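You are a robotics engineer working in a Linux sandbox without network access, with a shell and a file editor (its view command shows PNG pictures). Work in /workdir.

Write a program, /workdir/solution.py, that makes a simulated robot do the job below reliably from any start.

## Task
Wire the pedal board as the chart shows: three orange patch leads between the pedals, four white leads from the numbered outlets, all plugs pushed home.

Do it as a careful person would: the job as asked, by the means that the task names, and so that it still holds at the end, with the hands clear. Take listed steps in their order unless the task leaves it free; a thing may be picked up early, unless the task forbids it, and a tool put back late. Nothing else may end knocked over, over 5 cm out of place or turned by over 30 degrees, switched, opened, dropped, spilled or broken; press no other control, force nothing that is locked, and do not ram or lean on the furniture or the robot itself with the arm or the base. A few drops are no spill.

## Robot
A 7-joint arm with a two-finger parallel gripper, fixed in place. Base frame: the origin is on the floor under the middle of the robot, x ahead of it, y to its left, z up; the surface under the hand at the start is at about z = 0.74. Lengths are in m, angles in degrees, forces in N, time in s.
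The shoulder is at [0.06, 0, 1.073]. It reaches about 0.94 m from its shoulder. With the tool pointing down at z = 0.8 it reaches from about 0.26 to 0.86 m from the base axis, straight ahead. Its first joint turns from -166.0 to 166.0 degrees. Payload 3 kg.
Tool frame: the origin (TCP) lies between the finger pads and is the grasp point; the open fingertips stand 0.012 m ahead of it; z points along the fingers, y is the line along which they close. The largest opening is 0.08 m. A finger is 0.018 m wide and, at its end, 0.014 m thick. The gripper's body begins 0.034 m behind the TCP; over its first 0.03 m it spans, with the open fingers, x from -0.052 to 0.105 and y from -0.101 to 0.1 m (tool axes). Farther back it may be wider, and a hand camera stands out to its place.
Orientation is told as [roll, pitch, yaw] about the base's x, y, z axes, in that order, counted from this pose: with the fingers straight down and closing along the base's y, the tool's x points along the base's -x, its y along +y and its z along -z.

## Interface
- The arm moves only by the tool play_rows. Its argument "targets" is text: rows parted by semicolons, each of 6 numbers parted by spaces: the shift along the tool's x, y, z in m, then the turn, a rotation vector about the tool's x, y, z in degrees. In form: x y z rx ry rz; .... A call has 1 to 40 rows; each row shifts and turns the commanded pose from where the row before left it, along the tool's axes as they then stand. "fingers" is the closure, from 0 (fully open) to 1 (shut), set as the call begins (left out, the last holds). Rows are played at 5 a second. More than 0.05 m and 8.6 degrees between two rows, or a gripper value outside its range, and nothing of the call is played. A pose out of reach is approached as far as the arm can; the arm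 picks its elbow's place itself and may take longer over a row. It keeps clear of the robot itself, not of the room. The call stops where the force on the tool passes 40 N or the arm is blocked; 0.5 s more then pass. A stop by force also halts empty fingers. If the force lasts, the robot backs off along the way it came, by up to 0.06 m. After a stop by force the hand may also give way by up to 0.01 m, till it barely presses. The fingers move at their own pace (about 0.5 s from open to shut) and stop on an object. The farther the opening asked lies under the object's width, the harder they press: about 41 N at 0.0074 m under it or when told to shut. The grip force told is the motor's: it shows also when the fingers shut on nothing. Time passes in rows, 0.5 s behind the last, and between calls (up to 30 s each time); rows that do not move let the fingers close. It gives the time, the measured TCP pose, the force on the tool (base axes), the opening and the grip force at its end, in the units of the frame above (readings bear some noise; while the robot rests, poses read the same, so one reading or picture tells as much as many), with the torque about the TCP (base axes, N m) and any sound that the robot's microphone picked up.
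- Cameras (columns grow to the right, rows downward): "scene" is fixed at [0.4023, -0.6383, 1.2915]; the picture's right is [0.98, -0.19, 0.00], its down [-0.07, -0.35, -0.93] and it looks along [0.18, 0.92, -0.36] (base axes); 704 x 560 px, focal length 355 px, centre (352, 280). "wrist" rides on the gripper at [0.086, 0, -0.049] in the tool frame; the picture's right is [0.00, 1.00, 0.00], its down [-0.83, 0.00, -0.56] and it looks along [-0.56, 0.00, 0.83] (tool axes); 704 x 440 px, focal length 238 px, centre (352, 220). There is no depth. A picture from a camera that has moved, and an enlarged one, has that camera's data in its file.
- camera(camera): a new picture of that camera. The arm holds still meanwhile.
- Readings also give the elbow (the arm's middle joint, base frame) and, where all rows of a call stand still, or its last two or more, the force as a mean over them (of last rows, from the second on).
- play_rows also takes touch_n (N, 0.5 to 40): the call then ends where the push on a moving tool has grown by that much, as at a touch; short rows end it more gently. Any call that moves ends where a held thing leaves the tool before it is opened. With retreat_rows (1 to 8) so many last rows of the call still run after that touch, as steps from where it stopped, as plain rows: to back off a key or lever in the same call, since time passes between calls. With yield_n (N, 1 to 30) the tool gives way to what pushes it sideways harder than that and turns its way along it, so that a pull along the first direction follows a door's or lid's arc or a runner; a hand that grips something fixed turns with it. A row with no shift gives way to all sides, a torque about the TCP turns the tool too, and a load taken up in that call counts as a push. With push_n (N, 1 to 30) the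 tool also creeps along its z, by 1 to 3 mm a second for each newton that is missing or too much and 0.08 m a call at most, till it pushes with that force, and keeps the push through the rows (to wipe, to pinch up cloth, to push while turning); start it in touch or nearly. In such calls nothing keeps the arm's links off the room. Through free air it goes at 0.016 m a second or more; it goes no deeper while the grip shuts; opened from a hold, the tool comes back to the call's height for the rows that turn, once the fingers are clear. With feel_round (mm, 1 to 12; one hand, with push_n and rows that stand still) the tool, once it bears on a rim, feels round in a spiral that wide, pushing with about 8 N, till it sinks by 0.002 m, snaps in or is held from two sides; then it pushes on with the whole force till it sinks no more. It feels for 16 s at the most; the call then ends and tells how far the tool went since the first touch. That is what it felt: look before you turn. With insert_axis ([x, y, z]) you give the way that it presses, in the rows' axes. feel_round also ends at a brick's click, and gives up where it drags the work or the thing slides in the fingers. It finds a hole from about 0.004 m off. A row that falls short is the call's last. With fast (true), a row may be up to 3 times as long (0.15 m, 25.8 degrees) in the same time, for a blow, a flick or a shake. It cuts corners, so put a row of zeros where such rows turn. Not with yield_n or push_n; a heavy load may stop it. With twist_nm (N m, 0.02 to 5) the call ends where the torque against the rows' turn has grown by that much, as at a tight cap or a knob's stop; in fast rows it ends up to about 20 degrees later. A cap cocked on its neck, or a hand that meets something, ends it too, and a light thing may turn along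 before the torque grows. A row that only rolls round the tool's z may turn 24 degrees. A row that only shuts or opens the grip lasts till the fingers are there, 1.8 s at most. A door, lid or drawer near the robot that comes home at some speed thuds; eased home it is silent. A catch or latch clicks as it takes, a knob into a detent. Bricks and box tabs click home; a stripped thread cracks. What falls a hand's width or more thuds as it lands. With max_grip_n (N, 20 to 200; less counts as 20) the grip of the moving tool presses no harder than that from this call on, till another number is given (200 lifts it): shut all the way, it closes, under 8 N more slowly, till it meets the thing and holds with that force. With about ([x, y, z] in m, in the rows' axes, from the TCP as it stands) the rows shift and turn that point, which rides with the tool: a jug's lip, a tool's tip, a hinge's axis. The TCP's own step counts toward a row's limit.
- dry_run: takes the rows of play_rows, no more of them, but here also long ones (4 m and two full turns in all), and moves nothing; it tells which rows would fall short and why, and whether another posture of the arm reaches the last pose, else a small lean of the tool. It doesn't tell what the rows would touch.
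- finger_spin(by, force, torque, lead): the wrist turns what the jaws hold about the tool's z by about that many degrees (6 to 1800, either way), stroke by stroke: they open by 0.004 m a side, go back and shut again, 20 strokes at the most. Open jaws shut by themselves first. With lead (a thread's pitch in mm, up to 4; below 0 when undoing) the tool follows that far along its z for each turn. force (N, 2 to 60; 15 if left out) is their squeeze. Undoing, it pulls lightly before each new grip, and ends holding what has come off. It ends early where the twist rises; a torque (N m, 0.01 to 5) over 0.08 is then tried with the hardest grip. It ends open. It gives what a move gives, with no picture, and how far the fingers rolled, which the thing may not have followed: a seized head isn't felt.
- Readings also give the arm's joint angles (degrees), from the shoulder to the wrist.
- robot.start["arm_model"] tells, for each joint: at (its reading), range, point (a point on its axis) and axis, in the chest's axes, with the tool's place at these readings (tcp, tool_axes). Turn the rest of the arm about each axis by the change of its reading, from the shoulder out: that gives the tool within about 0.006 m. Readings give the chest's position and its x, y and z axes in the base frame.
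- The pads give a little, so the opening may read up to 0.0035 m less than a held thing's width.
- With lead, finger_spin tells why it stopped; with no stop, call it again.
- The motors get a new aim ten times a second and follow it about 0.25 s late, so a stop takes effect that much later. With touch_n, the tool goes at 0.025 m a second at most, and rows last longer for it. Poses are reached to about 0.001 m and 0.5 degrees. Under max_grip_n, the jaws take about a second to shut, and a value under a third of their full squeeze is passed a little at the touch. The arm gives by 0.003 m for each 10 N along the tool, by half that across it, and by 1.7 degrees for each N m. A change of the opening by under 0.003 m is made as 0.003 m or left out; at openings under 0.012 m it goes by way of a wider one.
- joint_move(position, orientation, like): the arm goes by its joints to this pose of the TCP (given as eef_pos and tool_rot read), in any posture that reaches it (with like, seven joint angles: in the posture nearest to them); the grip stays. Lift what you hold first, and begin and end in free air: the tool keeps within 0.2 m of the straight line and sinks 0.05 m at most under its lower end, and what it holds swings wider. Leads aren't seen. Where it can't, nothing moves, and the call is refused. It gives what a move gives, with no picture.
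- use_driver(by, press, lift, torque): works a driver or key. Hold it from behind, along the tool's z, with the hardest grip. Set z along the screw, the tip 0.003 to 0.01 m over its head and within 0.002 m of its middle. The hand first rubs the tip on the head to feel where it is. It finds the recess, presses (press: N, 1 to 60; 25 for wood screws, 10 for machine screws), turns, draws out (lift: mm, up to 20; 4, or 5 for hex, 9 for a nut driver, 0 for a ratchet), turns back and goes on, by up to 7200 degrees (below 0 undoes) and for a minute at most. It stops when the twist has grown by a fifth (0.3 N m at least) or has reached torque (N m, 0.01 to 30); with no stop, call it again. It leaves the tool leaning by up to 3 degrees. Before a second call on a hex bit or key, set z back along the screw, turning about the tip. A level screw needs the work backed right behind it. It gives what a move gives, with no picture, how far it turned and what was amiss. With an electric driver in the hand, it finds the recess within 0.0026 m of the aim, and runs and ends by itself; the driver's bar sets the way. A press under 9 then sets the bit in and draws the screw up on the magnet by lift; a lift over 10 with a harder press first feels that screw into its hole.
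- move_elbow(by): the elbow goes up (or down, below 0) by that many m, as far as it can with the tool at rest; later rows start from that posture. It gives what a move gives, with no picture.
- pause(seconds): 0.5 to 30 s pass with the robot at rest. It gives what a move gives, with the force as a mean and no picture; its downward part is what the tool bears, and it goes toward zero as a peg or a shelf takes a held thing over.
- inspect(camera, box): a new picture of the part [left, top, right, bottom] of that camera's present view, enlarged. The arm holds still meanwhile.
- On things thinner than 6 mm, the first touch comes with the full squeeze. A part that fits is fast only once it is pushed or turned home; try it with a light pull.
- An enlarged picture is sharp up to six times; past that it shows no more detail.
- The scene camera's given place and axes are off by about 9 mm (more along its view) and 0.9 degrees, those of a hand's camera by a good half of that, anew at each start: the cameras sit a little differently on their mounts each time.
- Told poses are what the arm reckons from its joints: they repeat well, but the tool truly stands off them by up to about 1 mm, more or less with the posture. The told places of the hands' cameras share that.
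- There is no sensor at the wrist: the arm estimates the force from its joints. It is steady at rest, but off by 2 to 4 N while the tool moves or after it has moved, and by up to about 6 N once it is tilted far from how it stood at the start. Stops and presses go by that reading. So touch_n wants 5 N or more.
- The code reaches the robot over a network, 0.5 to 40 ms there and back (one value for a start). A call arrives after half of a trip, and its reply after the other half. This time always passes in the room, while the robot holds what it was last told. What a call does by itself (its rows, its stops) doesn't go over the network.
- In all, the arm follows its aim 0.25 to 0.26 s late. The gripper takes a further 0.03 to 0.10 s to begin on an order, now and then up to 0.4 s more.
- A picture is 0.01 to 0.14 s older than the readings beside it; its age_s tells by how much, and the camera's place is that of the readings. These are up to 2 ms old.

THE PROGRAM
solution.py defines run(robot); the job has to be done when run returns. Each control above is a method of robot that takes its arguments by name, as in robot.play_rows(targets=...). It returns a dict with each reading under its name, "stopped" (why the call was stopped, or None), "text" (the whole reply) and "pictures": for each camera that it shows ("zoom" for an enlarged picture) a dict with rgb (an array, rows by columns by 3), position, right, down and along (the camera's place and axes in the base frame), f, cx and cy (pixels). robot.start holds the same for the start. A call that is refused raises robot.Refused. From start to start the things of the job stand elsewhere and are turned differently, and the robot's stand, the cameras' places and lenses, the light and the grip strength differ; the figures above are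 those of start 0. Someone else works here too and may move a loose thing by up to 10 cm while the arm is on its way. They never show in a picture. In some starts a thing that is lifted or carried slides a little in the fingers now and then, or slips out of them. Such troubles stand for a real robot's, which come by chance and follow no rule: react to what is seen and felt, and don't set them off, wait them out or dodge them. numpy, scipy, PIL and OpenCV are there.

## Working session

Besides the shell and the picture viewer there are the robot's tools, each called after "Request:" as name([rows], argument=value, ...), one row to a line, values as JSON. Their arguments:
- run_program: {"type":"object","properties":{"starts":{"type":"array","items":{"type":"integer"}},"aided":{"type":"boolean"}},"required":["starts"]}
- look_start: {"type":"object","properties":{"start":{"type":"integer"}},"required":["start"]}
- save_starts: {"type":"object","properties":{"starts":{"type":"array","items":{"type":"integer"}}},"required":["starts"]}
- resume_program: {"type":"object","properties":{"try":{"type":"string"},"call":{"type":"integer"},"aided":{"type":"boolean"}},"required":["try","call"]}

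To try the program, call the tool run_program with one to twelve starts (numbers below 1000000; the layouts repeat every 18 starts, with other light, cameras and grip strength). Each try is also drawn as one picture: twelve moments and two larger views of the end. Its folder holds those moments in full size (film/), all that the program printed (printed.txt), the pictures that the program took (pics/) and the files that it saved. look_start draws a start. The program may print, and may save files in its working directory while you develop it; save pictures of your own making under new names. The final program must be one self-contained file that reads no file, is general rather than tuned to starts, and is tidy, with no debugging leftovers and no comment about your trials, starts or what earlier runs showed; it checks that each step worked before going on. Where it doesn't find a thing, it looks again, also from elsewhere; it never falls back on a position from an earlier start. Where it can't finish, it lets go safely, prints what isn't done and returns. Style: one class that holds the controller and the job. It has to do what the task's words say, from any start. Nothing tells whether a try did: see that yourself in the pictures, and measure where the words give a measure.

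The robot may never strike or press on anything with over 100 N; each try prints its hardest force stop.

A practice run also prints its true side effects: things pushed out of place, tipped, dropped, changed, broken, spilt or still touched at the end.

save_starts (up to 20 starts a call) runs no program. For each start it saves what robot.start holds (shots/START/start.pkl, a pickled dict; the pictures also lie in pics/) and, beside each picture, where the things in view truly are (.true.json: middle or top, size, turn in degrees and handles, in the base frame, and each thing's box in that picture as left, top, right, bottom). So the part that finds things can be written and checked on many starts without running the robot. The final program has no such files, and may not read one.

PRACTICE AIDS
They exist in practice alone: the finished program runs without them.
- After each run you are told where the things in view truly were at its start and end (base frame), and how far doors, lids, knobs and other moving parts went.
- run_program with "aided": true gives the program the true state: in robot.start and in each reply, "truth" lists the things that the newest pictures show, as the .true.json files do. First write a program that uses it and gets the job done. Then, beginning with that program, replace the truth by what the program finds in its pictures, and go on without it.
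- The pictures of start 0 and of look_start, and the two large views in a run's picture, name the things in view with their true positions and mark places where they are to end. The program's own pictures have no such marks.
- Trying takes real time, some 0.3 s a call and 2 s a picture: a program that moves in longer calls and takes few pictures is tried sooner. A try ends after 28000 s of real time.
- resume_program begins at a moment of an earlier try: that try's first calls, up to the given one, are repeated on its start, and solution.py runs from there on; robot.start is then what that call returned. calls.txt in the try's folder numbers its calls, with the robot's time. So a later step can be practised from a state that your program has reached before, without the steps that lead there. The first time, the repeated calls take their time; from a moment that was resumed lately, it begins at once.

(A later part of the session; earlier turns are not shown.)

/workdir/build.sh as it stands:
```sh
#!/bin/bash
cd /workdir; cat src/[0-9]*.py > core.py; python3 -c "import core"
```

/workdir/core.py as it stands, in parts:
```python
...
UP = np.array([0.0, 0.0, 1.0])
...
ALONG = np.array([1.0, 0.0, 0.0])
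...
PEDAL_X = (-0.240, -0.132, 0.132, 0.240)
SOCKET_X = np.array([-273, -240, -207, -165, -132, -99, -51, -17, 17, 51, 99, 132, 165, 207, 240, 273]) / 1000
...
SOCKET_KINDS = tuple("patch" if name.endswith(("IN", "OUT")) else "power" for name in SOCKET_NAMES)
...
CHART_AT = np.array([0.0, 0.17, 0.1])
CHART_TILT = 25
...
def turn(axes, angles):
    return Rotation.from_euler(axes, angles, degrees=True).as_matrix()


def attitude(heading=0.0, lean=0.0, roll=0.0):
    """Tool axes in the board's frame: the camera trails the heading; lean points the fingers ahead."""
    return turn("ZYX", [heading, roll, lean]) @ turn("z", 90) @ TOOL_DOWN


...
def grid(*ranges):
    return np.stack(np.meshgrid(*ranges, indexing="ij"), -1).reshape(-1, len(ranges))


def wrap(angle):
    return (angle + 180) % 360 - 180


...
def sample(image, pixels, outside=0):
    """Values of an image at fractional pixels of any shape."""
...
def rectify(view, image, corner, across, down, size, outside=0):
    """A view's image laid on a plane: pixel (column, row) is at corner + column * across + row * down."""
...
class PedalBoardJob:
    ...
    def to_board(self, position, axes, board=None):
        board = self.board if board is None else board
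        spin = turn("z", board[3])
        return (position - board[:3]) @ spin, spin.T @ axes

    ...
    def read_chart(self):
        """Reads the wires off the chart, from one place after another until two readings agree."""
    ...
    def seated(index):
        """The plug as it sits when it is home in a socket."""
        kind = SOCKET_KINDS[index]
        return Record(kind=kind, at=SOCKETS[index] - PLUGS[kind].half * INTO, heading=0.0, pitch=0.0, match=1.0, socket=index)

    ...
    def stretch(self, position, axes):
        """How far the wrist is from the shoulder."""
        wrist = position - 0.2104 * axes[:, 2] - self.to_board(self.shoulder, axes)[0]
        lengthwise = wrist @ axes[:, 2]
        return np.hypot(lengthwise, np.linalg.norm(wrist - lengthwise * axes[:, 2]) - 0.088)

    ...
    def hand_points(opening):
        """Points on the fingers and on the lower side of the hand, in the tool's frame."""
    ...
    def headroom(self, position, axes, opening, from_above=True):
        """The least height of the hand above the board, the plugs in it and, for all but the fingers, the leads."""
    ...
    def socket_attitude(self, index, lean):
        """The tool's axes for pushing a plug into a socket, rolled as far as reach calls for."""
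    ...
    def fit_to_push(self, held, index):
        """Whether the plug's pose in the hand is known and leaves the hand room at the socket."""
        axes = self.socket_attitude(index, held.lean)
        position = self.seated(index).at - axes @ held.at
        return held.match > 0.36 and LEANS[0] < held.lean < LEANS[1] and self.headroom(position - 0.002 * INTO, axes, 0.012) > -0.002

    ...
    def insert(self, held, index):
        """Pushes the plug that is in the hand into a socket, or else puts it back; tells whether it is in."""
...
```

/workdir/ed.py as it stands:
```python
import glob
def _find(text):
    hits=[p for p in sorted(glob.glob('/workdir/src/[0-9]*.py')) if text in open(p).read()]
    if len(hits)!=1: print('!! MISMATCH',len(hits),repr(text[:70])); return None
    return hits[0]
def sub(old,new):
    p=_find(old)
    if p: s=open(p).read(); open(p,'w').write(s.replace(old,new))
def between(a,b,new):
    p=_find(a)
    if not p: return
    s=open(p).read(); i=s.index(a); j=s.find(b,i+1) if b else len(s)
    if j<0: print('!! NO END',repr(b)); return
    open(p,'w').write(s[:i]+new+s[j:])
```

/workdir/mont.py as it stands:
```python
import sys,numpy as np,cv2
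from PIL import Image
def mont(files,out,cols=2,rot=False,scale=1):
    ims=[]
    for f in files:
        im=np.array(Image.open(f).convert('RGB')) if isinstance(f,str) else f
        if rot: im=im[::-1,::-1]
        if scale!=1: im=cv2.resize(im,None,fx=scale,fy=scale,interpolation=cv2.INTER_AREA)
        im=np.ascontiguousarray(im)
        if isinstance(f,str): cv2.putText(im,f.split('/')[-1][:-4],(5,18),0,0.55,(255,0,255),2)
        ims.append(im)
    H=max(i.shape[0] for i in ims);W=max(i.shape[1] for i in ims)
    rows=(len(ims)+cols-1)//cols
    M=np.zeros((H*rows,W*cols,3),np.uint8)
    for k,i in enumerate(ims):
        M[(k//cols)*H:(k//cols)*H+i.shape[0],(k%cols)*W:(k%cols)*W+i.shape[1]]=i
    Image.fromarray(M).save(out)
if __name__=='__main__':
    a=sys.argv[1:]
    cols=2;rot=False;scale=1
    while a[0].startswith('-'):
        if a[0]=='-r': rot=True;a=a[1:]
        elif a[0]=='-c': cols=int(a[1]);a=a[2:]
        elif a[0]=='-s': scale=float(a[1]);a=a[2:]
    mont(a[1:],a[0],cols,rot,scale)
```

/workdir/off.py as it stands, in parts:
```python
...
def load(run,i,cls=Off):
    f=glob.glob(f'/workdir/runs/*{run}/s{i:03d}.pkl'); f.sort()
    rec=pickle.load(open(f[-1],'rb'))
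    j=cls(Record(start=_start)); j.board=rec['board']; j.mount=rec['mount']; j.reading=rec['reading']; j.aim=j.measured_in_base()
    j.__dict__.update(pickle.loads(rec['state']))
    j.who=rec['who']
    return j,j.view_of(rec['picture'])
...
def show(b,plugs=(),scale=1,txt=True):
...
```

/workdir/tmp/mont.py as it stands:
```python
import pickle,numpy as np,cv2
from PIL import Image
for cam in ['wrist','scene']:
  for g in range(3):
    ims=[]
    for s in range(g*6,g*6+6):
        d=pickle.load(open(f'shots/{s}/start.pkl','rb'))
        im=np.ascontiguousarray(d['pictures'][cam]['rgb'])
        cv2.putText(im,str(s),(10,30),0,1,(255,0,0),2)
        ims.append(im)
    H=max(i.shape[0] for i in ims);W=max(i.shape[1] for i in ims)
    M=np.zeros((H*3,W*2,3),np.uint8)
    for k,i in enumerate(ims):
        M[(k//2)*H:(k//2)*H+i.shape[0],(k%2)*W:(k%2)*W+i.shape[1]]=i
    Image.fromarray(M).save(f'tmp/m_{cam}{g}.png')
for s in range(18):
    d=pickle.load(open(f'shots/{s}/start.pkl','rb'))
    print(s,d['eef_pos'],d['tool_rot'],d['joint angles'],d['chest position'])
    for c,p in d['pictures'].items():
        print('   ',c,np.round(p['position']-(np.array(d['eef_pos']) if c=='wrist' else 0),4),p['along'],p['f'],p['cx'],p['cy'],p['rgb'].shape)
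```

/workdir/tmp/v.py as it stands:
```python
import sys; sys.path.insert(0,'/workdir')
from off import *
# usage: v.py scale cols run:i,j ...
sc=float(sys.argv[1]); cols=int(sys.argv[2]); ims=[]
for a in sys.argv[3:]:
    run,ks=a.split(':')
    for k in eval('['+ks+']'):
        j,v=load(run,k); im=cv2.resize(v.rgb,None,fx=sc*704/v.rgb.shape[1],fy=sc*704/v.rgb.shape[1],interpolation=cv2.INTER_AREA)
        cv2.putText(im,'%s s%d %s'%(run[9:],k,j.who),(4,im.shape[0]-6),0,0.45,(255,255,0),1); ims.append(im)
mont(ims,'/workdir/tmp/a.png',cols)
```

View /workdir/tmp/a.png

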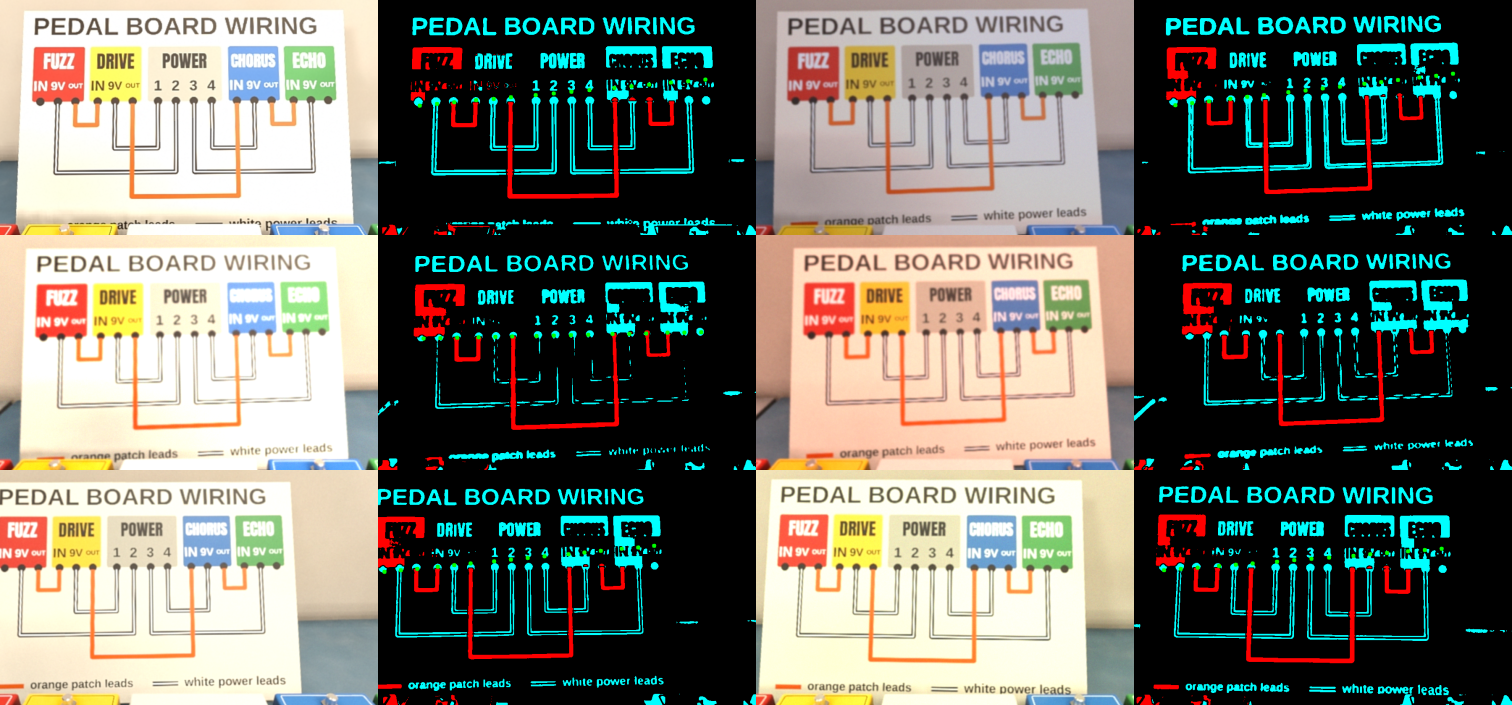

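```bash
cd /workdir && cat > tmp/e.py <<'EOF'
from ed import *
between('    @staticmethod\n    def chart_dots(sheet):','    def read_chart(self):','''    @staticmethod
    def chart_dots(sheet):
        """The pixels of the sockets' dots on the rectified chart, under its four coloured boxes; None if they don't show."""
        image = cv2.GaussianBlur(sheet, (0, 0), 1).astype(np.float32)
        paper = np.percentile(image[100:460, 250:870].reshape(-1, 3), 70, axis=0)
        hue, saturation, value = cv2.split(cv2.cvtColor(image / np.float32(paper), cv2.COLOR_RGB2HSV))
        candidates = []
        for middle, within in ((0, 14), (48, 20), (215, 35), (130, 40)):
            mask = ((np.abs(wrap(hue - middle)) < within) & (saturation > 0.25)).astype(np.uint8)
            mask = cv2.morphologyEx(cv2.morphologyEx(mask, cv2.MORPH_CLOSE, np.ones((19, 7))), cv2.MORPH_OPEN, np.ones((13, 13)))
            candidates.append([(left + width / 2, top) for left, top, width, height, area
                               in cv2.connectedComponentsWithStats(mask)[2][1:] if area > 2000 and width < 180 and height < 180])
        darkness = 1 - cv2.GaussianBlur(value, (0, 0), 3)
        changes = grid(np.arange(-10, 11, 2), np.arange(50, 170, 2), np.arange(-40, 41, 8), np.arange(-96, 97, 8))
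        for tops in itertools.product(*candidates):
            run, middle = np.polyfit(PEDAL_X, tops, 1)
            if run[0] > 700 and (np.abs(middle + np.outer(PEDAL_X, run) - tops) < [12, 40]).all():
                rows = (middle + changes[:, :2])[:, None] + SOCKET_X[:, None] * (run + changes[:, 2:])[:, None]
                return rows[sample(darkness, rows).mean(1).argmax()]
        return None

    @staticmethod
    def joined_dots(dots, kind, own, ink):
        """The pairs of dots of a kind from which lines of their own ink drop equally far and are joined by ink."""
        corners = {}
        for index in range(16):
            drops = dots[index] + np.arange(12, 320)[:, None] * grid(np.linspace(-0.09, 0.09, 13), [1])[:, None]
            depths = np.array([np.convolve(line, np.ones(10))[9:].argmin() for line in sample(own, drops)])
            if SOCKET_KINDS[index] == kind and depths.max() > 25:
                corners[index] = drops[depths > depths.max() - 5, depths.max() - 14].mean(0)
        return [(one, other) for one, other in itertools.combinations(corners, 2)
                if abs(corners[one][1] - dots[one, 1] - corners[other][1] + dots[other, 1]) < 16
                and sample(ink, np.linspace(corners[one], corners[other], 300))[10:-10].all()]

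    def chart_wires(self, view):
        """The pairs of sockets that the chart's lines join; None unless they make three patch and four power wires."""
        cell, down = 0.0005, turn("x", -CHART_TILT) @ -UP
        sheet = rectify(view, view.rgb, CHART_AT - 0.28 * ALONG - 0.2 * down, cell * ALONG, cell * down, (1120, 560))
        dots = self.chart_dots(sheet)
        if dots is None:
            return None
        image = np.log(cv2.GaussianBlur(sheet, (0, 0), 1).astype(np.float32) + 8)
        red, _, blue = cv2.split(cv2.morphologyEx(image, cv2.MORPH_BLACKHAT, np.ones((25, 25))))
        for tint, shade in ((0.45, 0.2), (0.35, 0.12), (0.3, 0.07), (0.6, 0.3)):
            orange = (blue - red > tint).astype(np.uint8)
            outlined = (red > shade).astype(np.uint8) & ~cv2.dilate(orange, np.ones((5, 5)))
            orange, outlined = (cv2.dilate(ink, np.ones((15, 13))) for ink in (orange, outlined))
            patch, power = (self.joined_dots(dots, kind, own, orange | outlined)
                            for kind, own in (("patch", orange), ("power", outlined)))
            if (len(patch), len(power)) == (3, 4) and len(set(np.ravel(patch + power))) == 14:
                return patch + power
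        return None

''')
EOF
PYTHONPATH=. python3 tmp/e.py && ./build.sh; rm -f tmp/cf_*; time python3 tmp/chart3.py
```

```text
010_start54 5 nnnnn
010_start55 5 nnDD.
010_start56 5 nnnnn
010_start57 6 nnnnn
010_start58 5 nnnnn
010_start59 5 nnDDD
010_start60 8 nnnnn
010_start61 5 .n..n
010_start62 5 nnnnn
010_start65 5 nnnnn
010_start68 5 nnnnn
010_start71 4 nnn.n
011_start73 6 nn.nn
011_start74 6 ..D..
011_start75 6 nnDDD
Counter({(True, '.'): 224, (False, '.'): 56, (True, 'n'): 43, (False, 'n'): 13, (True, 'D'): 9})
real	2m58.363s
user	2m49.599s
sys	0m20.614s
```

```bash
cd /workdir && python3 tmp/brief.py '018_start86'; grep -E "^(OVER|STEP|RESULT|  take|  lined|  sight|  plan|  tug|  pull)" runs/018_start86/log.txt | tail -60 | cut -c1-220
```

```text
86 #0:13 #1:12 #2:3 #3:2 #4:9 #5:11e #6:6 #7:4 #8:10e #9:5 #10:8e #11:14 #12tug7(5) #13tug7(7) #14:7 #15:1(6)dX #16tug1(7) #17:1(6)dX #18tug1(9) #19:1(6)dX #20:1(10)dX #21tug1(11) #22:1(6)dX #23:1(10)dX #24tug1(13) #25:1(6)dX #26:1(10)dX DONE13
  sight held(-0.7,1.7,10.3 lean 22.3 m0.67) [-0.1, -0.8, 0.0]
  sight held(-2.0,1.6,10.8 lean 21.9 m0.64) [-0.2, 0.0, 0.0]
  lined None
RESULT 1 False t 801 real 4530
OVER s141 po(-111,-254,5.5|82 m0.93)-S7:10 
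STEP take po(-111,-254,5.5|82 m0.93) -> 1 cost 10.6 s144 cpu 0.1
  plan cost 2.6 lean 24 skew -0 slide 0 open 19 back 12
  plan cost 2.4 lean 18 skew 0 slide 0 open 19 back 12
  take held(-1.5,-0.0,12.5 lean 22.2 m0.00) gap 9.5
  sight held(-1.5,1.7,10.1 lean 22.2 m0.67) [-0.4, 0.1, 0.0]
  sight held(-0.8,1.5,10.0 lean 22.8 m0.66) [-0.0, 0.7, 0.0]
  sight held(-0.7,1.7,9.9 lean 22.7 m0.65) [-0.3, 0.4, 0.0]
  lined None
RESULT 1 False t 832 real 4813
OVER s150 po(-98,-258,5.5|84 m0.86)-S7:9 
STEP tug po(-98,-258,5.5|84 m0.86) -> 1 cost 11.0 s153 cpu 0.1
  tug cost 3.8 from [ -22. -242.   12.] -56 to [  14. -259.   12.] -75
OVER s153 po(-78,-266,5.5|78 m0.80)-S7:11 
STEP take po(-78,-266,5.5|78 m0.80) -> 1 cost 6.6 s156 cpu 0.1
  plan cost 2.6 lean 24 skew -0 slide 0 open 19 back 12
  plan cost 2.5 lean 18 skew 0 slide 0 open 19 back 12
  take held(-1.9,0.0,12.3 lean 21.9 m0.00) gap 9.5
  sight held(-1.7,1.5,10.6 lean 22.0 m0.68) [-0.2, -0.4, 0.0]
  sight held(-0.9,1.3,10.3 lean 22.4 m0.64) [0.1, 0.4, 0.0]
  sight held(-2.4,1.5,10.7 lean 21.8 m0.67) [-0.3, 0.4, 0.0]
  lined None
RESULT 1 False t 892 real 5231
OVER s162 po(-64,-270,5.5|80 m0.93)-S7:12 
STEP take po(-64,-270,5.5|80 m0.93) -> 1 cost 10.6 s165 cpu 0.1
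  plan cost 2.6 lean 24 skew 0 slide 0 open 19 back 12
  plan cost 2.6 lean 18 skew 0 slide 0 open 19 back 12
  take held(-1.5,-0.0,12.3 lean 21.7 m0.00) gap 9.5
  sight held(-1.4,1.6,10.6 lean 21.5 m0.69) [-0.3, 0.3, 0.0]
  sight held(-1.8,1.7,10.4 lean 21.6 m0.66) [-0.2, 0.7, 0.0]
  sight held(-1.8,1.3,10.8 lean 21.6 m0.65) [-0.3, 0.7, 0.0]
  lined None
RESULT 1 False t 923 real 5516
OVER s171 po(-52,-274,5.5|84 m0.92)-S7:9 
STEP tug po(-52,-274,5.5|84 m0.92) -> 1 cost 13.0 s174 cpu 0.1
  tug None
OVER s174 po(-53,-274,5.5|83 m0.85)-S7:10 
STEP take po(-53,-274,5.5|83 m0.85) -> 1 cost 6.6 s177 cpu 0.1
  plan cost 2.6 lean 24 skew 0 slide 0 open 19 back 12
  plan cost 2.6 lean 18 skew 0 slide 0 open 19 back 12
  take held(-2.4,-0.0,12.2 lean 21.8 m0.00) gap 9.5
  sight held(-2.6,1.5,10.8 lean 21.6 m0.69) [-0.3, 0.7, 0.0]
  sight held(-2.2,1.5,10.6 lean 21.8 m0.65) [-0.4, 0.6, 0.0]
  sight held(-2.6,1.6,10.5 lean 21.8 m0.66) [-0.6, 1.4, 0.0]
  lined None
RESULT 1 False t 959 real 5797
OVER s183 po(-45,-279,5.5|85 m0.89)-S7:12 
STEP take po(-45,-279,5.5|85 m0.89) -> 1 cost 10.6 s186 cpu 0.1
  plan cost 2.6 lean 24 skew 0 slide 0 open 19 back 12
  plan cost 2.7 lean 21 skew 0 slide 0 open 19 back 12
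  take held(-2.0,0.0,12.6 lean 24.6 m0.00) gap 9.5
  sight held(-2.1,1.4,11.1 lean 24.3 m0.69) [-0.1, 0.8, 0.0]
  sight held(-1.0,1.4,10.5 lean 24.6 m0.66) [-0.0, 0.8, 0.0]
  sight held(-1.3,1.5,10.7 lean 24.7 m0.69) [-0.3, 0.8, 0.0]
  lined None
RESULT 1 False t 991 real 6058
```

```bash
cd /workdir && cat > tmp/t86.py <<'EOF'
import sys; sys.path.insert(0,'/workdir')
from off import *
j,v=load('018_start86',146)
print(j.who,sorted(j.filled))
for at,lean in (((-1.5,1.7,10.1),22.2),((-1.5,0,10.1),22.2),((-1.5,1.7,10.1),15),((-1.5,1.7,6),22)):
    held=Record(kind='power',at=np.array(at)/1000,lean=lean,match=.67)
    axes=j.socket_attitude(1,lean); position=j.seated(1).at-axes@held.at
    print(at,lean,j.fit_to_push(held,1),'headroom',j.headroom(position-0.002*INTO,axes,0.012)*1e3,'stretch',j.stretch(position,axes),Rotation.from_matrix(axes@attitude().T).as_euler('ZYX',degrees=True))
EOF
python3 tmp/t86.py; awk '/^STEP take po\(-111/{f=1} f{print} /^RESULT/{if(f)exit}' runs/018_start86/log.txt | cut -c1-200; python3 tmp/v.py 0.66 3 018_start86:141,146,147
```

```text
sight [2, 3, 4, 5, 6, 7, 8, 9, 10, 11, 12, 13, 14]
(-1.5, 1.7, 10.1) 22.2 False headroom -6.0436007374047795 stretch 0.6894977016750683 [ 0.   8.  22.2]
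(-1.5, 0, 10.1) 22.2 False headroom -2.2524516363547424 stretch 0.6904311720535428 [ 0.   8.  22.2]
(-1.5, 1.7, 10.1) 15 False headroom -4.346482195137558 stretch 0.7042053496619904 [ 0.  8. 15.]
(-1.5, 1.7, 6) 22 False headroom -9.759694211058607 stretch 0.6920577844496378 [ 0.  8. 22.]
STEP take po(-111,-254,5.5|82 m0.93) -> 1 cost 10.6 s144 cpu 0.1
    [look_close] t810 n7 at [ -71.8 -183.9  130.7] err [-0.5  0.   0.3] 0.2 F [-1.  0.  1.] gap 19.4 q4 101 r17
    shot 144 look_close
  close po(-111,-254,5.5|82 m0.93)
  plan cost 2.6 lean 24 skew -0 slide 0 open 19 back 12
    [take] t813 n12 at [-105.8 -254.3   81.5] err [-1.   0.2  1.5] 0.4 F [-1. -0. -1.] gap 19.4 q4 132 r9
    shot 145 take
  lying po(-110,-254,3.6|82,-4 m0.59)
  plan cost 2.4 lean 18 skew 0 slide 0 open 19 back 12
    [land] t815 n2 at [-105.1 -255.    38.2] err [-0.2 -0.3 -0.3] 0.2 F [ 0.  1. -2.] gap 19.4 q4 128 r8
    [land] t816 n1 at [-104.8 -255.6   15.1] err [ 0.1 -0.8  0.6] 0.2 F [ 1. -0.  2.] gap 19.4 q4 127 {'touch_n': 9} r7
    [grip] t817 n1 at [-104.8 -255.2   15.1] err [ 0.1 -0.5  0.6] 0.2 F [1. 1. 2.] gap 9.5 q4 127 r10
    [draw_out] t819 n4 at [ -92.7 -256.2   74.4] err [ 0.3  0.3 -0.6] 0.2 F [-1.  0. -2.] gap 9.5 q4 132 r24
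  take held(-1.5,-0.0,12.5 lean 22.2 m0.00) gap 9.5
    [line_up] t821 n11 at [-228.  -113.7   73.1] err [ 0.  -0.5 -1.9] 0.3 F [ 0. -1. -1.] gap 9.5 q4 68 r47
    shot 146 sight
  sight held(-1.5,1.7,10.1 lean 22.2 m0.67) [-0.4, 0.1, 0.0]
    [line_up] t823 n2 at [-252.2 -128.1   75.7] err [-0.2  0.1  0.7] 0.3 F [ 0. -0. -1.] gap 9.5 q4 67 r18
    shot 147 sight
  sight held(-0.8,1.5,10.0 lean 22.8 m0.66) [-0.0, 0.7, 0.0]
    [line_up] t824 n2 at [-219.1 -123.3   76.1] err [ 0.9 -0.   1.1] 0.3 F [1. 0. 0.] gap 9.5 q4 74 r19
    shot 148 sight
  sight held(-0.7,1.7,9.9 lean 22.7 m0.65) [-0.3, 0.4, 0.0]
  lined None
    [put_down] t827 n12 at [ -94.3 -257.3   75.3] err [-1.4  0.   0.3] 0.2 F [-1.  0. -2.] gap 9.5 q4 132 r41
    [land] t828 n2 at [ -92.  -257.3   40.4] err [ 1.   0.  -0.7] 0.2 F [-0.  1. -1.] gap 9.5 q4 130 r14
    [land] t830 n1 at [ -92.7 -257.2   16.5] err [ 0.3  0.1 -0.6] 0.2 F [-1. -1. -1.] gap 9.5 q4 129 {'touch_n': 9} r23
    [let_go] t830 n1 at [ -92.6 -257.1   16.5] err [ 0.3  0.2 -0.6] 0.2 F [-1. -0. -1.] gap 20.5 q4 129 r8
    [rise] t832 n4 at [ -92.5 -257.6   99.9] err [ 0.5 -0.2 -0.1] 0.2 F [-1. -1. -2.] gap 20.5 q4 133 r4
RESULT 1 False t 832 real 4813
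```

View /workdir/tmp/a.png

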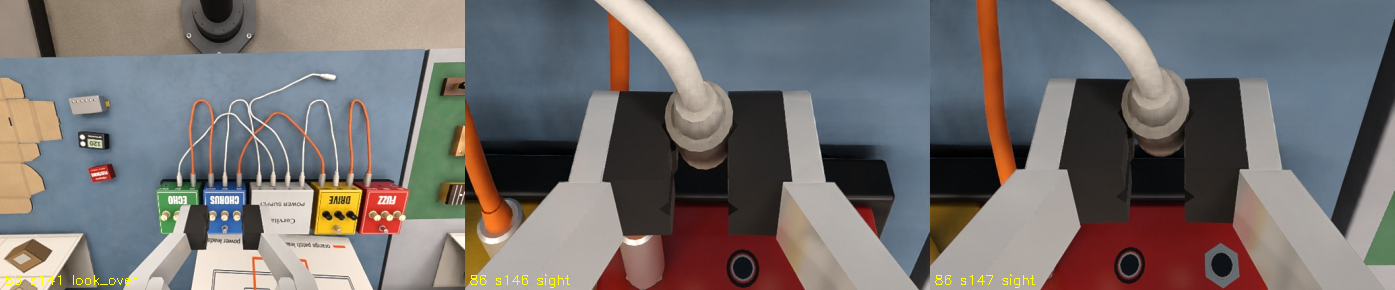

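```bash
cd /workdir && cat >> tmp/t86.py <<'EOF'
print()
def worst(position,axes,opening):
    points = j.hand_points(opening); out=[]
    for p in points:
        orig=j.hand_points
        j.hand_points=lambda o,p=p: p[None]
        out.append(j.headroom(position,axes,opening)); j.hand_points=orig
    out=np.array(out); k=np.argsort(out)[:4]
    for i in k: print('   %.1f'%(out[i]*1e3),'tool',points[i]*1e3,'board',(position+axes@points[i])*1e3)
for at,lean,roll in (((-1.5,1.7,10.1),22.2,8),((-1.5,0,10.1),22.2,8),((-1.5,1.7,10.1),22.2,4),((-1.5,1.7,10.1),22.2,0),((-1.5,1.7,10.1),30,0)):
    axes=attitude(0,lean,roll); position=j.seated(1).at-axes@np.array(at)/1000
    print(at,lean,roll,'stretch',j.stretch(position,axes)); worst(position-0.002*INTO,axes,0.012)
print(j.to_board(j.shoulder,np.eye(3))[0])
EOF
python3 tmp/t86.py | tail -27; grep -h "\[press\]\|\[feed\]" runs/018_start{84,85,88,90,91}/log.txt | awk '{for(i=1;i<=NF;i++) if($i=="q4") print $(i+1)}' | sort -n | uniq -c | head -12
```

```text
(-1.5, 1.7, 10.1) 22.2 8 stretch 0.6894977016750683
   -6.0 tool [  9.5 -24.8   0. ] board [-213.03  -29.25   44.66]
   -2.5 tool [  0.  -24.8   0. ] board [-212.54  -20.45   48.21]
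   -0.9 tool [  9.5 -27.2  -6. ] board [-209.89  -31.52   49.82]
   1.1 tool [ -9.5 -24.8   0. ] board [-212.04  -11.66   51.77]
(-1.5, 0, 10.1) 22.2 8 stretch 0.6904311720535428
   -2.3 tool [  0.  -24.8   0. ] board [-214.22  -20.45   48.45]
   -0.6 tool [  9.5 -27.2  -6. ] board [-211.57  -31.52   50.06]
   1.3 tool [ -9.5 -24.8   0. ] board [-213.72  -11.66   52.  ]
   2.9 tool [  0.  -27.2  -6. ] board [-211.07  -22.72   53.61]
(-1.5, 1.7, 10.1) 22.2 4 stretch 0.6955556911899038
   -4.2 tool [  9.5 -24.8   0. ] board [-213.2   -29.25   46.53]
   -0.6 tool [  0.  -24.8   0. ] board [-212.95  -20.45   50.11]
   1.2 tool [  9.5 -27.2  -6. ] board [-210.42  -31.52   51.91]
   3.0 tool [ -9.5 -24.8   0. ] board [-212.7   -11.66   53.7 ]
(-1.5, 1.7, 10.1) 22.2 0 stretch 0.7021367527287751
   -2.3 tool [  9.5 -24.8   0. ] board [-213.5   -29.25   48.4 ]
   1.3 tool [  0.  -24.8   0. ] board [-213.5   -20.45   51.98]
   3.3 tool [  9.5 -27.2  -6. ] board [-211.1   -31.52   53.95]
   4.9 tool [ -9.5 -24.8   0. ] board [-213.5   -11.66   55.57]
(-1.5, 1.7, 10.1) 30 0 stretch 0.6877876693514664
   -4.3 tool [  9.5 -24.8   0. ] board [-213.5   -29.83   46.45]
   0.5 tool [  0.  -24.8   0. ] board [-213.5  -21.6   51.2]
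   0.9 tool [  9.5 -27.2  -6. ] board [-211.1   -32.83   51.64]
   5.2 tool [ -9.5 -24.8   0. ] board [-213.5   -13.37   55.95]
[ 0.24 -0.71  0.33]
      1 55
      2 56
      3 57
      5 58
      1 59
      1 60
      1 61
      3 62
      1 63
      3 64
      3 65
      2 67
```

```bash
cd /workdir && python3 tmp/brief.py '018_start92'; awk '/^STEP .* -> 6 /{f=1} f{print} /^  pull/{if(f)exit}' runs/018_start92/log.txt | cut -c1-210
```

```text
92 #0:7 #1:1 #2:12 #3:13 #4:2h #5:3 #6:11 #7:9 #8:5 #9:10h #10:6hhS BOARD SEATS pull6F #12:14 #13:8 #15:4 SEATS pull6F SEATS pull6F SEATS pull6F SEATS pull6F SEATS pull6F SEATS pull6F SEATS pull6F SEATS pull6F SEATS pull6F SEATS pull6F SEATS pull6F SEATS pull6F DONE13
STEP take po(-267,-66,5.5|1 m0.92) -> 6 cost 0.0 s83 cpu 1.8
    [look_close] t449 n8 at [-266.6  -35.3  159. ] err [ 0.2  0.4 -1.3] 0.5 F [-0.  2.  1.] gap 18.2 q4 59 r13
    shot 83 look_close
  close po(-266,-66,5.5|-3 m1.00)
  plan cost 0.0 lean 0 skew 0 slide 0 open 19 back 12
    [take] t451 n3 at [-266.1  -67.4   77.6] err [-0.4  0.9  0.3] 0.5 F [-0.  4. -0.] gap 18.2 q4 65 r4
    shot 84 take
  lying po(-265,-66,4.0|-2,1 m0.58)
  plan cost 0.0 lean 0 skew 0 slide 0 open 19 back 12
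    [land] t452 n2 at [-266.1  -67.4   62.6] err [-0.5  0.9  0.6] 0.7 F [0. 3. 0.] gap 18.2 q4 64 r3
    [land] t455 n2 at [-265.6  -67.3   12.7] err [-0.   1.   0.4] 0.7 F [-0.  2.  1.] gap 18.2 q4 60 {'touch_n': 9} r21
    [grip] t456 n1 at [-265.5  -67.4   12.5] err [0.  0.9 0.2] 0.5 F [-0.  2.  1.] gap 9.6 q4 61 r12
    [draw_out] t457 n1 at [-266.5  -79.7   17. ] err [-0.4  0.6 -0.3] 0.5 F [-0.  3.  0.] gap 9.6 q4 66 {'touch_n': 6} r12
    [draw_out] t460 n2 at [-266.6  -79.4   75.2] err [-0.5  0.9  0.2] 0.5 F [-1.  3. -2.] gap 9.6 q4 69 {'touch_n': 6} r22
    [draw_out] t461 n2 at [-266.7  -79.3   75. ] err [-0.6  1.  -0. ] 0.5 F [-1.  3. -2.] gap 9.6 q4 69 r7
  take held(-1.0,-0.0,8.7 lean -0.8 m0.00) gap 9.6
    [line_up] t470 n5 at [ -63.4 -113.    74.9] err [-0.4  0.2 -0.1] 0.6 F [-1.  3.  2.] gap 9.6 q4 109 {'touch_n': 6} r66
    [line_up] t470 n2 at [ -63.4 -113.1   74.8] err [-0.4  0.2 -0.2] 0.6 F [-1.  3.  1.] gap 9.6 q4 109 r6
    shot 85 sight
  sight held(-1.5,-0.0,8.0 lean 0.3 m0.62) [-0.2, -0.0, 0.0]
    [line_up] t473 n1 at [-51.5 -71.   66.8] err [-0.2  0.6 -0.2] 0.4 F [-0.  1.  3.] gap 9.6 q4 100 {'touch_n': 6} r22
    [line_up] t474 n1 at [-51.3 -59.   51.9] err [-0.1  0.5  0.7] 0.4 F [-1.  2.  2.] gap 9.6 q4 96 {'touch_n': 6} r22
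    [line_up] t475 n2 at [-51.3 -59.2  51.9] err [-0.1  0.4  0.7] 0.4 F [-1.  2.  2.] gap 9.6 q4 96 r11
    shot 86 sight
  sight held(-1.5,-0.2,8.1 lean 0.4 m0.56) [-0.5, 0.4, 0.0]
  lined ('held(-1.5,-0.1,8.1 lean 0.3 m0.62)', [-0.5, 0.4, 0.0])
    [feed] t478 n1 at [-51.4 -27.9  52. ] err [0.2 0.1 0.7] 0.4 F [-1.  0.  1.] gap 9.6 q4 87 {'touch_n': 8} r49
    [feed] t478 n1 at [-52.3 -19.7  51.1] err [-0.6 -2.6  0.3] 0.4 F [-1. -9.  5.] gap 9.6 q4 84 {'touch_n': 11} r30
    [press] t479 n1 at [-52.5 -17.2  51.1] err [-0.1 -5.8  0.3] 0.6 F [  3. -20.   7.] gap 9.6 q4 83 {'touch_n': 38} r22
    [press] t480 n1 at [-52.4 -15.7  50.3] err [ 0.1 -7.3 -0.5] 0.8 F [  3. -25.   8.] gap 9.6 q4 82 {'touch_n': 38} r22
    [press] t481 n1 at [-52.2 -14.9  49.9] err [ 0.2 -8.4 -0.9] 1.0 F [  4. -29.   8.] gap 9.6 q4 82 {'touch_n': 38} r15
    [press] t482 n1 at [-52.1 -14.9  49.7] err [ 0.3  0.4 -1.1] 0.5 F [-1.  1. -3.] gap 9.6 q4 83 r11
    [push_in] t483 n1 at [-52.2 -15.1  49.9] err [ 0.2  0.2 -0.9] 0.7 F [-1. -1.  1.] gap 15.8 q4 83 r20
    [shove] t484 n2 at [-51.6 -43.1  50.7] err [-0.1  0.1  0.5] 0.4 F [-1.  2.  0.] gap 15.8 q4 92 r13
    shot 87 shove
  seated 6 2.7
    [shove] t485 n1 at [-51.3 -41.8  50.5] err [0.2 0.5 0.3] 0.3 F [-1.  2.  0.] gap 15.8 q4 92 r5
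    [shove] t487 n1 at [-51.2 -41.7  50.6] err [0.3 0.5 0.4] 0.3 F [-1.  2.  0.] gap 5.6 q4 92 r11
    [press] t488 n1 at [-52.9 -40.6  48.7] err [-1.7 -7.4 -1.5] 0.6 F [  1. -22.   5.] gap 5.6 q4 90 {'touch_n': 38} r9
    [press] t489 n1 at [-53.3 -38.1  48.3] err [-0.4 -7.9 -1.9] 0.6 F [  4. -22.   5.] gap 5.9 q4 89 {'touch_n': 38} r14
    [press] t490 n1 at [-53.  -37.2  48. ] err [  0.3 -10.   -2.2] 0.9 F [  6. -29.   6.] gap 6.3 q4 89 {'touch_n': 38} r11
    [press] t491 n1 at [-53.8 -35.4  48.4] err [ -0.8 -11.2  -1.8] 0.9 F [  5. -33.   8.] gap 6.6 q4 88 {'touch_n': 38} r10
    [press] t492 n1 at [-54.5 -33.2  49.1] err [ -0.8 -12.   -1.1] 1.1 F [ 4. -4.  6.] gap 6.6 q4 87 {'touch_n': 38} stopped in row 1: the force on the tool passed its limit at  r18
    [press] t492 n1 at [-54.1 -33.4  49.1] err [-0.4  0.3 -1.1] 0.3 F [ 0. -0.  2.] gap 6.6 q4 89 r10
    [shove] t493 n1 at [-53.4 -32.8  49. ] err [ 0.4  0.9 -1.2] 0.4 F [0. 2. 1.] gap 16.5 q4 89 r14
    [shove] t494 n2 at [-51.4 -42.4  48.5] err [ 0.   0.8 -1.7] 0.4 F [1. 5. 2.] gap 16.5 q4 92 r12
    shot 88 shove
  seated 6 -0.1
    [shove] t496 n1 at [-51.8 -39.4  50.2] err [-0.4  0.1  0. ] 0.3 F [0. 3. 1.] gap 16.5 q4 91 r10
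    [shove] t497 n1 at [-51.7 -39.1  50.6] err [-0.2  0.4  0.4] 0.3 F [-0.  2.  1.] gap 5.0 q4 91 r15
    [press] t498 n1 at [-53.1 -38.4  49.2] err [-1.4 -6.9 -1. ] 0.8 F [  1. -18.   7.] gap 5.0 q4 89 {'touch_n': 38} r10
    [press] t499 n1 at [-54.4 -36.1  48.5] err [-1.2 -7.7 -1.7] 0.9 F [  3. -20.   6.] gap 5.6 q4 88 {'touch_n': 38} r12
    [press] t500 n1 at [-54.6 -33.3  48.2] err [-0.3 -7.8 -2. ] 1.1 F [  5. -23.   7.] gap 6.3 q4 87 {'touch_n': 38} r14
    [press] t501 n1 at [-54.6 -32.9  48.2] err [  0.  -10.4  -2. ] 1.3 F [  6. -32.  10.] gap 6.3 q4 87 {'touch_n': 38} r6
    [press] t502 n1 at [-55.  -31.9  49. ] err [ -0.4 -12.4  -1.2] 1.6 F [ 3. -4.  7.] gap 6.6 q4 86 {'touch_n': 38} stopped in row 1: the force on the tool passed its limit at  r12
    [press] t503 n1 at [-54.8 -32.2  48.8] err [-0.2  0.2 -1.4] 0.3 F [1. 2. 3.] gap 6.6 q4 88 r8
    [shove] t504 n1 at [-54.9 -32.2  48.8] err [-0.3  0.2 -1.4] 0.3 F [0. 2. 2.] gap 16.5 q4 88 r11
  push True NOT HOME filled
    [rise] t506 n2 at [-54.7 -32.3  98.4] err [-0.1  0.1 -1.6] 0.3 F [-1.  3.  0.] gap 16.5 q4 89 {'touch_n': 6} r17
    [rise] t507 n2 at [-54.8 -32.2  98.3] err [-0.2  0.2 -1.7] 0.3 F [-1.  3.  0.] gap 16.5 q4 89 r2
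RESULT 6 True t 507 real 3009
    [get_clear] t514 n4 at [ -55.  -119.8  239.9] err [-0.2  0.2 -0.1] 0.0 F [-0.  4. -1.] gap 16.5 q4 109 {'touch_n': 6} r16
    [get_clear] t516 n2 at [ -55.1 -119.7  240.1] err [-0.3  0.3  0.1] 0.0 F [ 0.  4. -1.] gap 16.5 q4 108 r2
    [look_over] t517 n4 at [   0.  -108.9  322.2] err [ 0.  -0.3 -0.2] 0.2 F [1. 2. 2.] gap 16.5 q4 80 r3
    shot 89 look_over
BOARD moved [[-1.0, 7.2], [-1.2, 0.4]] [ 1.46  3.81  0.   -0.82]
    [look_over] t518 n2 at [  -0.1 -109.2  322.4] err [-0.1 -0.6  0. ] 0.2 F [1. 2. 1.] gap 16.5 q4 79 r3
    shot 90 look_over
    shot 91 look_over
    shot 92 look_over
OVER s90 po(261,-144,5.5|13 m0.99)-po(302,-133,5.5|13 m0.98):8 po(-285,-81,5.5|59 m0.99)-S6:10 
SEATS s93 [6]
    [stands_out] t523 n6 at [-51.1 -40.  130.9] err [-0.1  0.   0.9] 0.3 F [-1.  3. -0.] gap 79.5 q4 90 r10
    shot 93 stands_out
  seated 6 1.9
    [pull_out] t525 n3 at [-50.6 -14.9 109.7] err [0.4 0.2 0.5] 0.3 F [-0.  2.  2.] gap 16.8 q4 83 r3
    [land] t526 n2 at [-51.4 -15.   73.7] err [-0.4  0.2  0.5] 0.3 F [-0.  1. -0.] gap 16.8 q4 82 r4
    [land] t528 n1 at [-52.  -14.7  60.3] err [-1.   0.4 11.1] 0.3 F [ 1. -0.  3.] gap 16.8 q4 81 {'touch_n': 9} stopped in row 1: the force on the tool changed by as much a r17
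    [let_go] t528 n1 at [-50.4 -14.6  59.7] err [ 0.6  0.6 -0.6] 0.3 F [1. 1. 3.] gap 21.8 q4 82 r11
    [rise] t531 n1 at [-50.8 -14.5  98.9] err [ 0.2  0.7 -1.1] 0.3 F [1. 2. 0.] gap 21.8 q4 83 {'touch_n': 6} r13
    [rise] t532 n2 at [-50.8 -14.4  98.7] err [ 0.2  0.8 -1.3] 0.3 F [1. 2. 0.] gap 21.8 q4 82 r2
  pull 6 False
```

```bash
cd /workdir && python3 tmp/v.py 0.66 3 018_start92:87,88,93,89,91,92; grep -n "^SEATS" runs/018_start92/log.txt | head -3; awk '/^SEATS/{n++} n==3{print} n==4{exit}' runs/018_start92/log.txt | cut -c1-200
```

```text
482:SEATS s93 [6]
619:SEATS s126 [1, 2, 3, 4, 5, 6, 7, 8, 9, 10, 11, 12, 13, 14]
657:SEATS s133 [1, 2, 3, 4, 5, 6, 7, 8, 9, 10, 11, 12, 13, 14]
SEATS s133 [1, 2, 3, 4, 5, 6, 7, 8, 9, 10, 11, 12, 13, 14]
    [stands_out] t673 n8 at [-203.5  -40.7  129.5] err [ 0.5 -0.7 -0.5] 0.2 F [1. 2. 1.] gap 79.9 q4 67 r10
    shot 133 stands_out
  seated 1 0.3
  seated 2 1.8
  seated 3 0.3
    [stands_out] t675 n4 at [-74.  -40.5 130.3] err [ 0.8 -0.5  0.3] 0.2 F [0. 3. 1.] gap 79.9 q4 88 r5
    shot 134 stands_out
  seated 4 -0.7
  seated 5 -0.2
  seated 6 2.1
  seated 7 -0.0
    [stands_out] t678 n5 at [ 75.4 -40.  130.6] err [0.6 0.  0.6] 0.1 F [-0.  3.  2.] gap 79.9 q4 99 r8
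    shot 135 stands_out
  seated 8 -0.1
  seated 9 0.6
  seated 10 0.9
  seated 11 0.1
    [stands_out] t681 n4 at [204.9 -40.  130.5] err [ 0.9 -0.   0.5] 0.1 F [-0.  3.  2.] gap 79.9 q4 102 r7
    shot 136 stands_out
  seated 12 -1.3
  seated 13 0.4
  seated 14 -1.5
    [pull_out] t684 n8 at [-50.3 -15.7 109.1] err [ 0.7 -0.4 -0.1] 0.2 F [-1.  2.  3.] gap 17.5 q4 83 r8
    [land] t685 n2 at [-49.9 -15.9  73.1] err [ 1.1 -0.5 -0.1] 0.2 F [0. 2. 1.] gap 17.5 q4 82 r3
    [land] t686 n1 at [-51.  -15.4  59.6] err [-0.  -0.1 10.4] 0.2 F [-2.  2.  4.] gap 17.5 q4 82 {'touch_n': 9} stopped in row 1: the force on the tool changed by as much a r17
    [let_go] t687 n1 at [-50.3 -16.2  59.1] err [ 0.7 -0.9 -0.5] 0.2 F [-1.  3.  3.] gap 22.4 q4 82 r13
    [rise] t690 n1 at [-49.9 -15.6  99.2] err [ 1.1 -0.2 -0.8] 0.2 F [1. 2. 1.] gap 22.4 q4 83 {'touch_n': 6} r12
    [rise] t690 n2 at [-49.9 -15.4  99.2] err [ 1.1 -0.  -0.8] 0.2 F [1. 2. 1.] gap 22.4 q4 83 r3
  pull 6 False
CHECKED False
    [get_clear] t698 n4 at [ -50.8 -120.9  240.1] err [-0.9 -0.9  0.1] 0.1 F [0. 4. 2.] gap 22.4 q4 108 {'touch_n': 6} r19
    [get_clear] t699 n2 at [ -50.5 -120.6  240.1] err [-0.6 -0.6  0.1] 0.1 F [0. 4. 2.] gap 22.4 q4 108 r3
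    [look_over] t700 n4 at [  -0.8 -109.2  322.6] err [-0.8 -0.6  0.2] 0.1 F [-0.  2.  3.] gap 22.4 q4 79 r4
    shot 137 look_over
    [look_over] t702 n4 at [ 119.7 -109.2  322.5] err [-0.3 -0.6  0.1] 0.1 F [-2.  2.  0.] gap 22.4 q4 86 r4
    shot 138 look_over
    shot 139 look_over
    shot 140 look_over
OVER s138  
```

View /workdir/tmp/a.png

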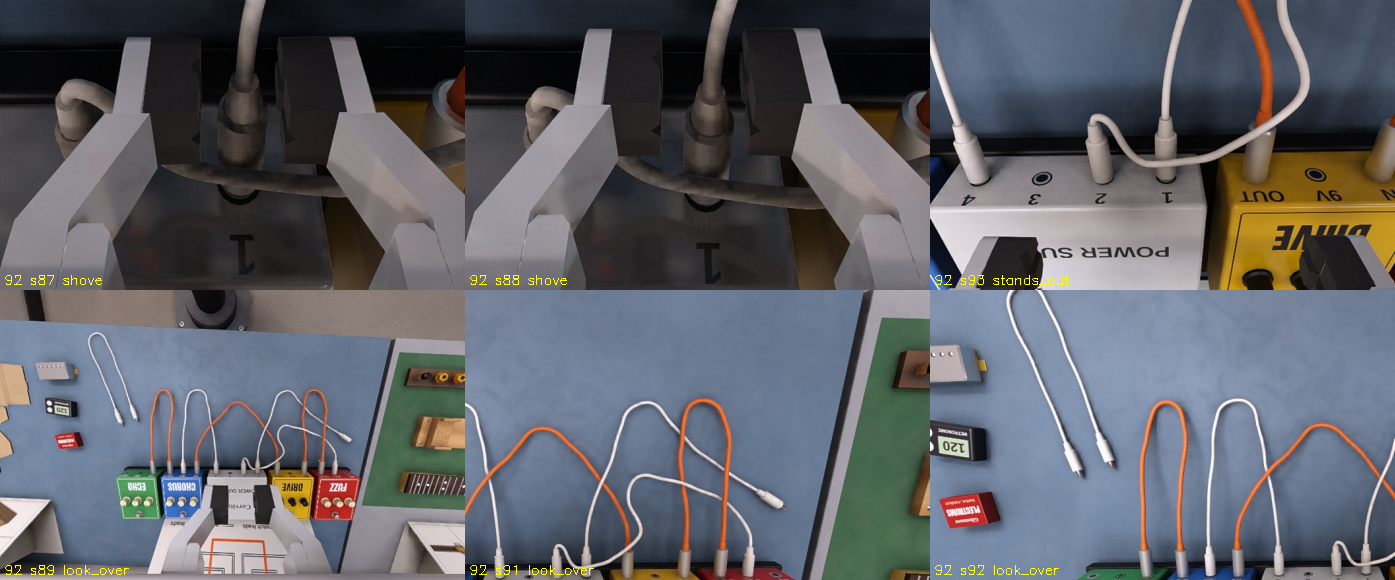

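```bash
cd /workdir && cat exp1.py; cat build.sh; grep "  sight" runs/018_start86/log.txt | cut -c1-60 | awk 'NR%4==0' | head -8; python3 tmp/v.py 0.66 3 018_start92:80,85,86
```

```text
from devjob import *
class Exp(Dev):
    variant='A'
    def push_in(s,held,index,socket):
        shape=PLUGS[held.kind]; pin=shape.tip-shape.half
        axes=s.socket_attitude(index,held.lean); mouth=socket-shape.tip*INTO-axes@held.at; s.snapped=False
        if s.feed(mouth-0.004*INTO,axes,8):
            mouth=mouth-0.7*(s.pose()[0]-s.aimed()[0])*[1,0,1]
            s.feed(mouth+(0.004+0.3*pin)*INTO,axes,11)
        if s.pose()[0][1]<mouth[1]+0.002: return False
        s.press(mouth+pin*INTO,axes,(-0.003,))
        s.set_opening(2*shape.radius+0.005)
        behind=socket-2*shape.half*INTO-axes@[-FINGER_HALF_WIDTH,0,0.007]; behind[1]-=0.005*max(axes[1,2],0)
        s.travel((behind-0.008*INTO,axes))
        out=s.fit_seated(s.shoot_at(socket-0.015*INTO,3.2),index)
        if out is None: return True
        s.move((behind-(socket[1]+out+0.004)*INTO,axes)); s.set_opening(0.0035)
        v=s.variant; F=[]; p=behind.copy(); p[2]+={'C':0.002,'D':-0.003}.get(v,0)
        def note(): F.append('%.1f:%d,%d,%d'%((s.pose()[0][1]-behind[1])*1e3,*s.force()))
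        if not s.snapped:
            if v in 'ABCD':
                for o in np.arange(0.0,0.0151,0.0015):
                    if v!='A': p[0]=s.pose()[0][0]
                    s.move((p+o*INTO,axes),touch_n=38); note()
                    if s.snapped: break
            if v=='E':
                for o in (0.001,0.003,0.005,0.007,0.009,0.011):
                    p[0]=s.pose()[0][0]; c=p+o*INTO
                    s.move((c,axes),*[(c+0.002*np.array([np.cos(a),0,np.sin(a)]),axes) for a in np.arange(0,6.3,np.pi/2)],(c,axes)); note()
                    if s.snapped: break
            if v in 'FG':
                for o in (0.003,0.005,0.007,0.009,0.011):
                    p[0]=s.pose()[0][0]
                    s.move((p-(0.012 if v=='F' else 0.022)*INTO,axes)); s.move((p+o*INTO,axes)); note()
                    if s.snapped: break
        s.say('EXP',v,'lean %.0f out %.1f'%(held.lean,(out+socket[1])*1e3),'SNAP' if s.snapped else 'no',' '.join(F))
        s.move((np.array([p[0],s.pose()[0][1]-0.0005,behind[2]]),axes)); s.set_opening(2*shape.radius+0.005)
        s.filled.add(index); return True
    def follow_board(s,picture):
        for _ in range(2):
            sh=s.name_shifts(s.view_of(picture))
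            if sh is None: return super().follow_board(picture)
            s.say('SHIFT',(sh*1e3).round(1).tolist())
            if np.abs(sh).max()>0.001: s.shift_board(*sh.mean(0),0,np.degrees((sh[1,1]-sh[0,1])/(2*PEDAL_X[3])))
        return True
    def wire_board(s):
        s.survey_board(); s.wires=[(2,3),(5,10),(12,13),(1,7),(4,6),(8,14),(9,11)]
        s.look_over(); index=2
        plug=min((e for l in s.leads for e in l.ends if e.kind=='patch' and e.match>0.6),key=lambda e:e.at[0])
        for k in range(3):
            s.attempts['take',index]=k+1
            held=s.take(plug,index)
            if held is not None: break
        for v in 'ABGECDFAGB':
            s.variant=v
            if held is None or not s.insert(held,index): return 'lost'
            if time.time()-s.t0>3300: break
            s.get_clear(); s.look_down(OVERVIEW,-22); s.follow_board(s.shoot().picture)
            held=s.pull_out(index,0.0)
        return 'exp'
#!/bin/bash
cd /workdir; cat src/[0-9]*.py > core.py; python3 -c "import core"
  sight held(-0.8,1.7,7.5 lean -0.4 m0.69) None
  sight held(-7.4,1.6,12.6 lean 18.0 m0.54) [-0.1, 8.0, 0.0]
  sight held(-3.2,1.5,9.1 lean -0.1 m0.63) [-0.1, 0.5, 0.0]
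  sight held(-1.5,1.9,10.7 lean 11.6 m0.62) [-0.2, 0.5, 0.0]
  sight held(-0.5,1.5,8.2 lean 2.3 m0.71) [0.0, 0.4, 0.0]
  sight held(-10.6,1.7,8.6 lean -0.4 m0.56) [-0.2, 0.3, -0.0
  sight held(0.0,1.4,11.5 lean 24.0 m0.64) [0.2, -0.2, 0.0]
  sight held(-1.7,1.5,10.8 lean 21.4 m0.64) [-0.2, -0.0, 0.0
```

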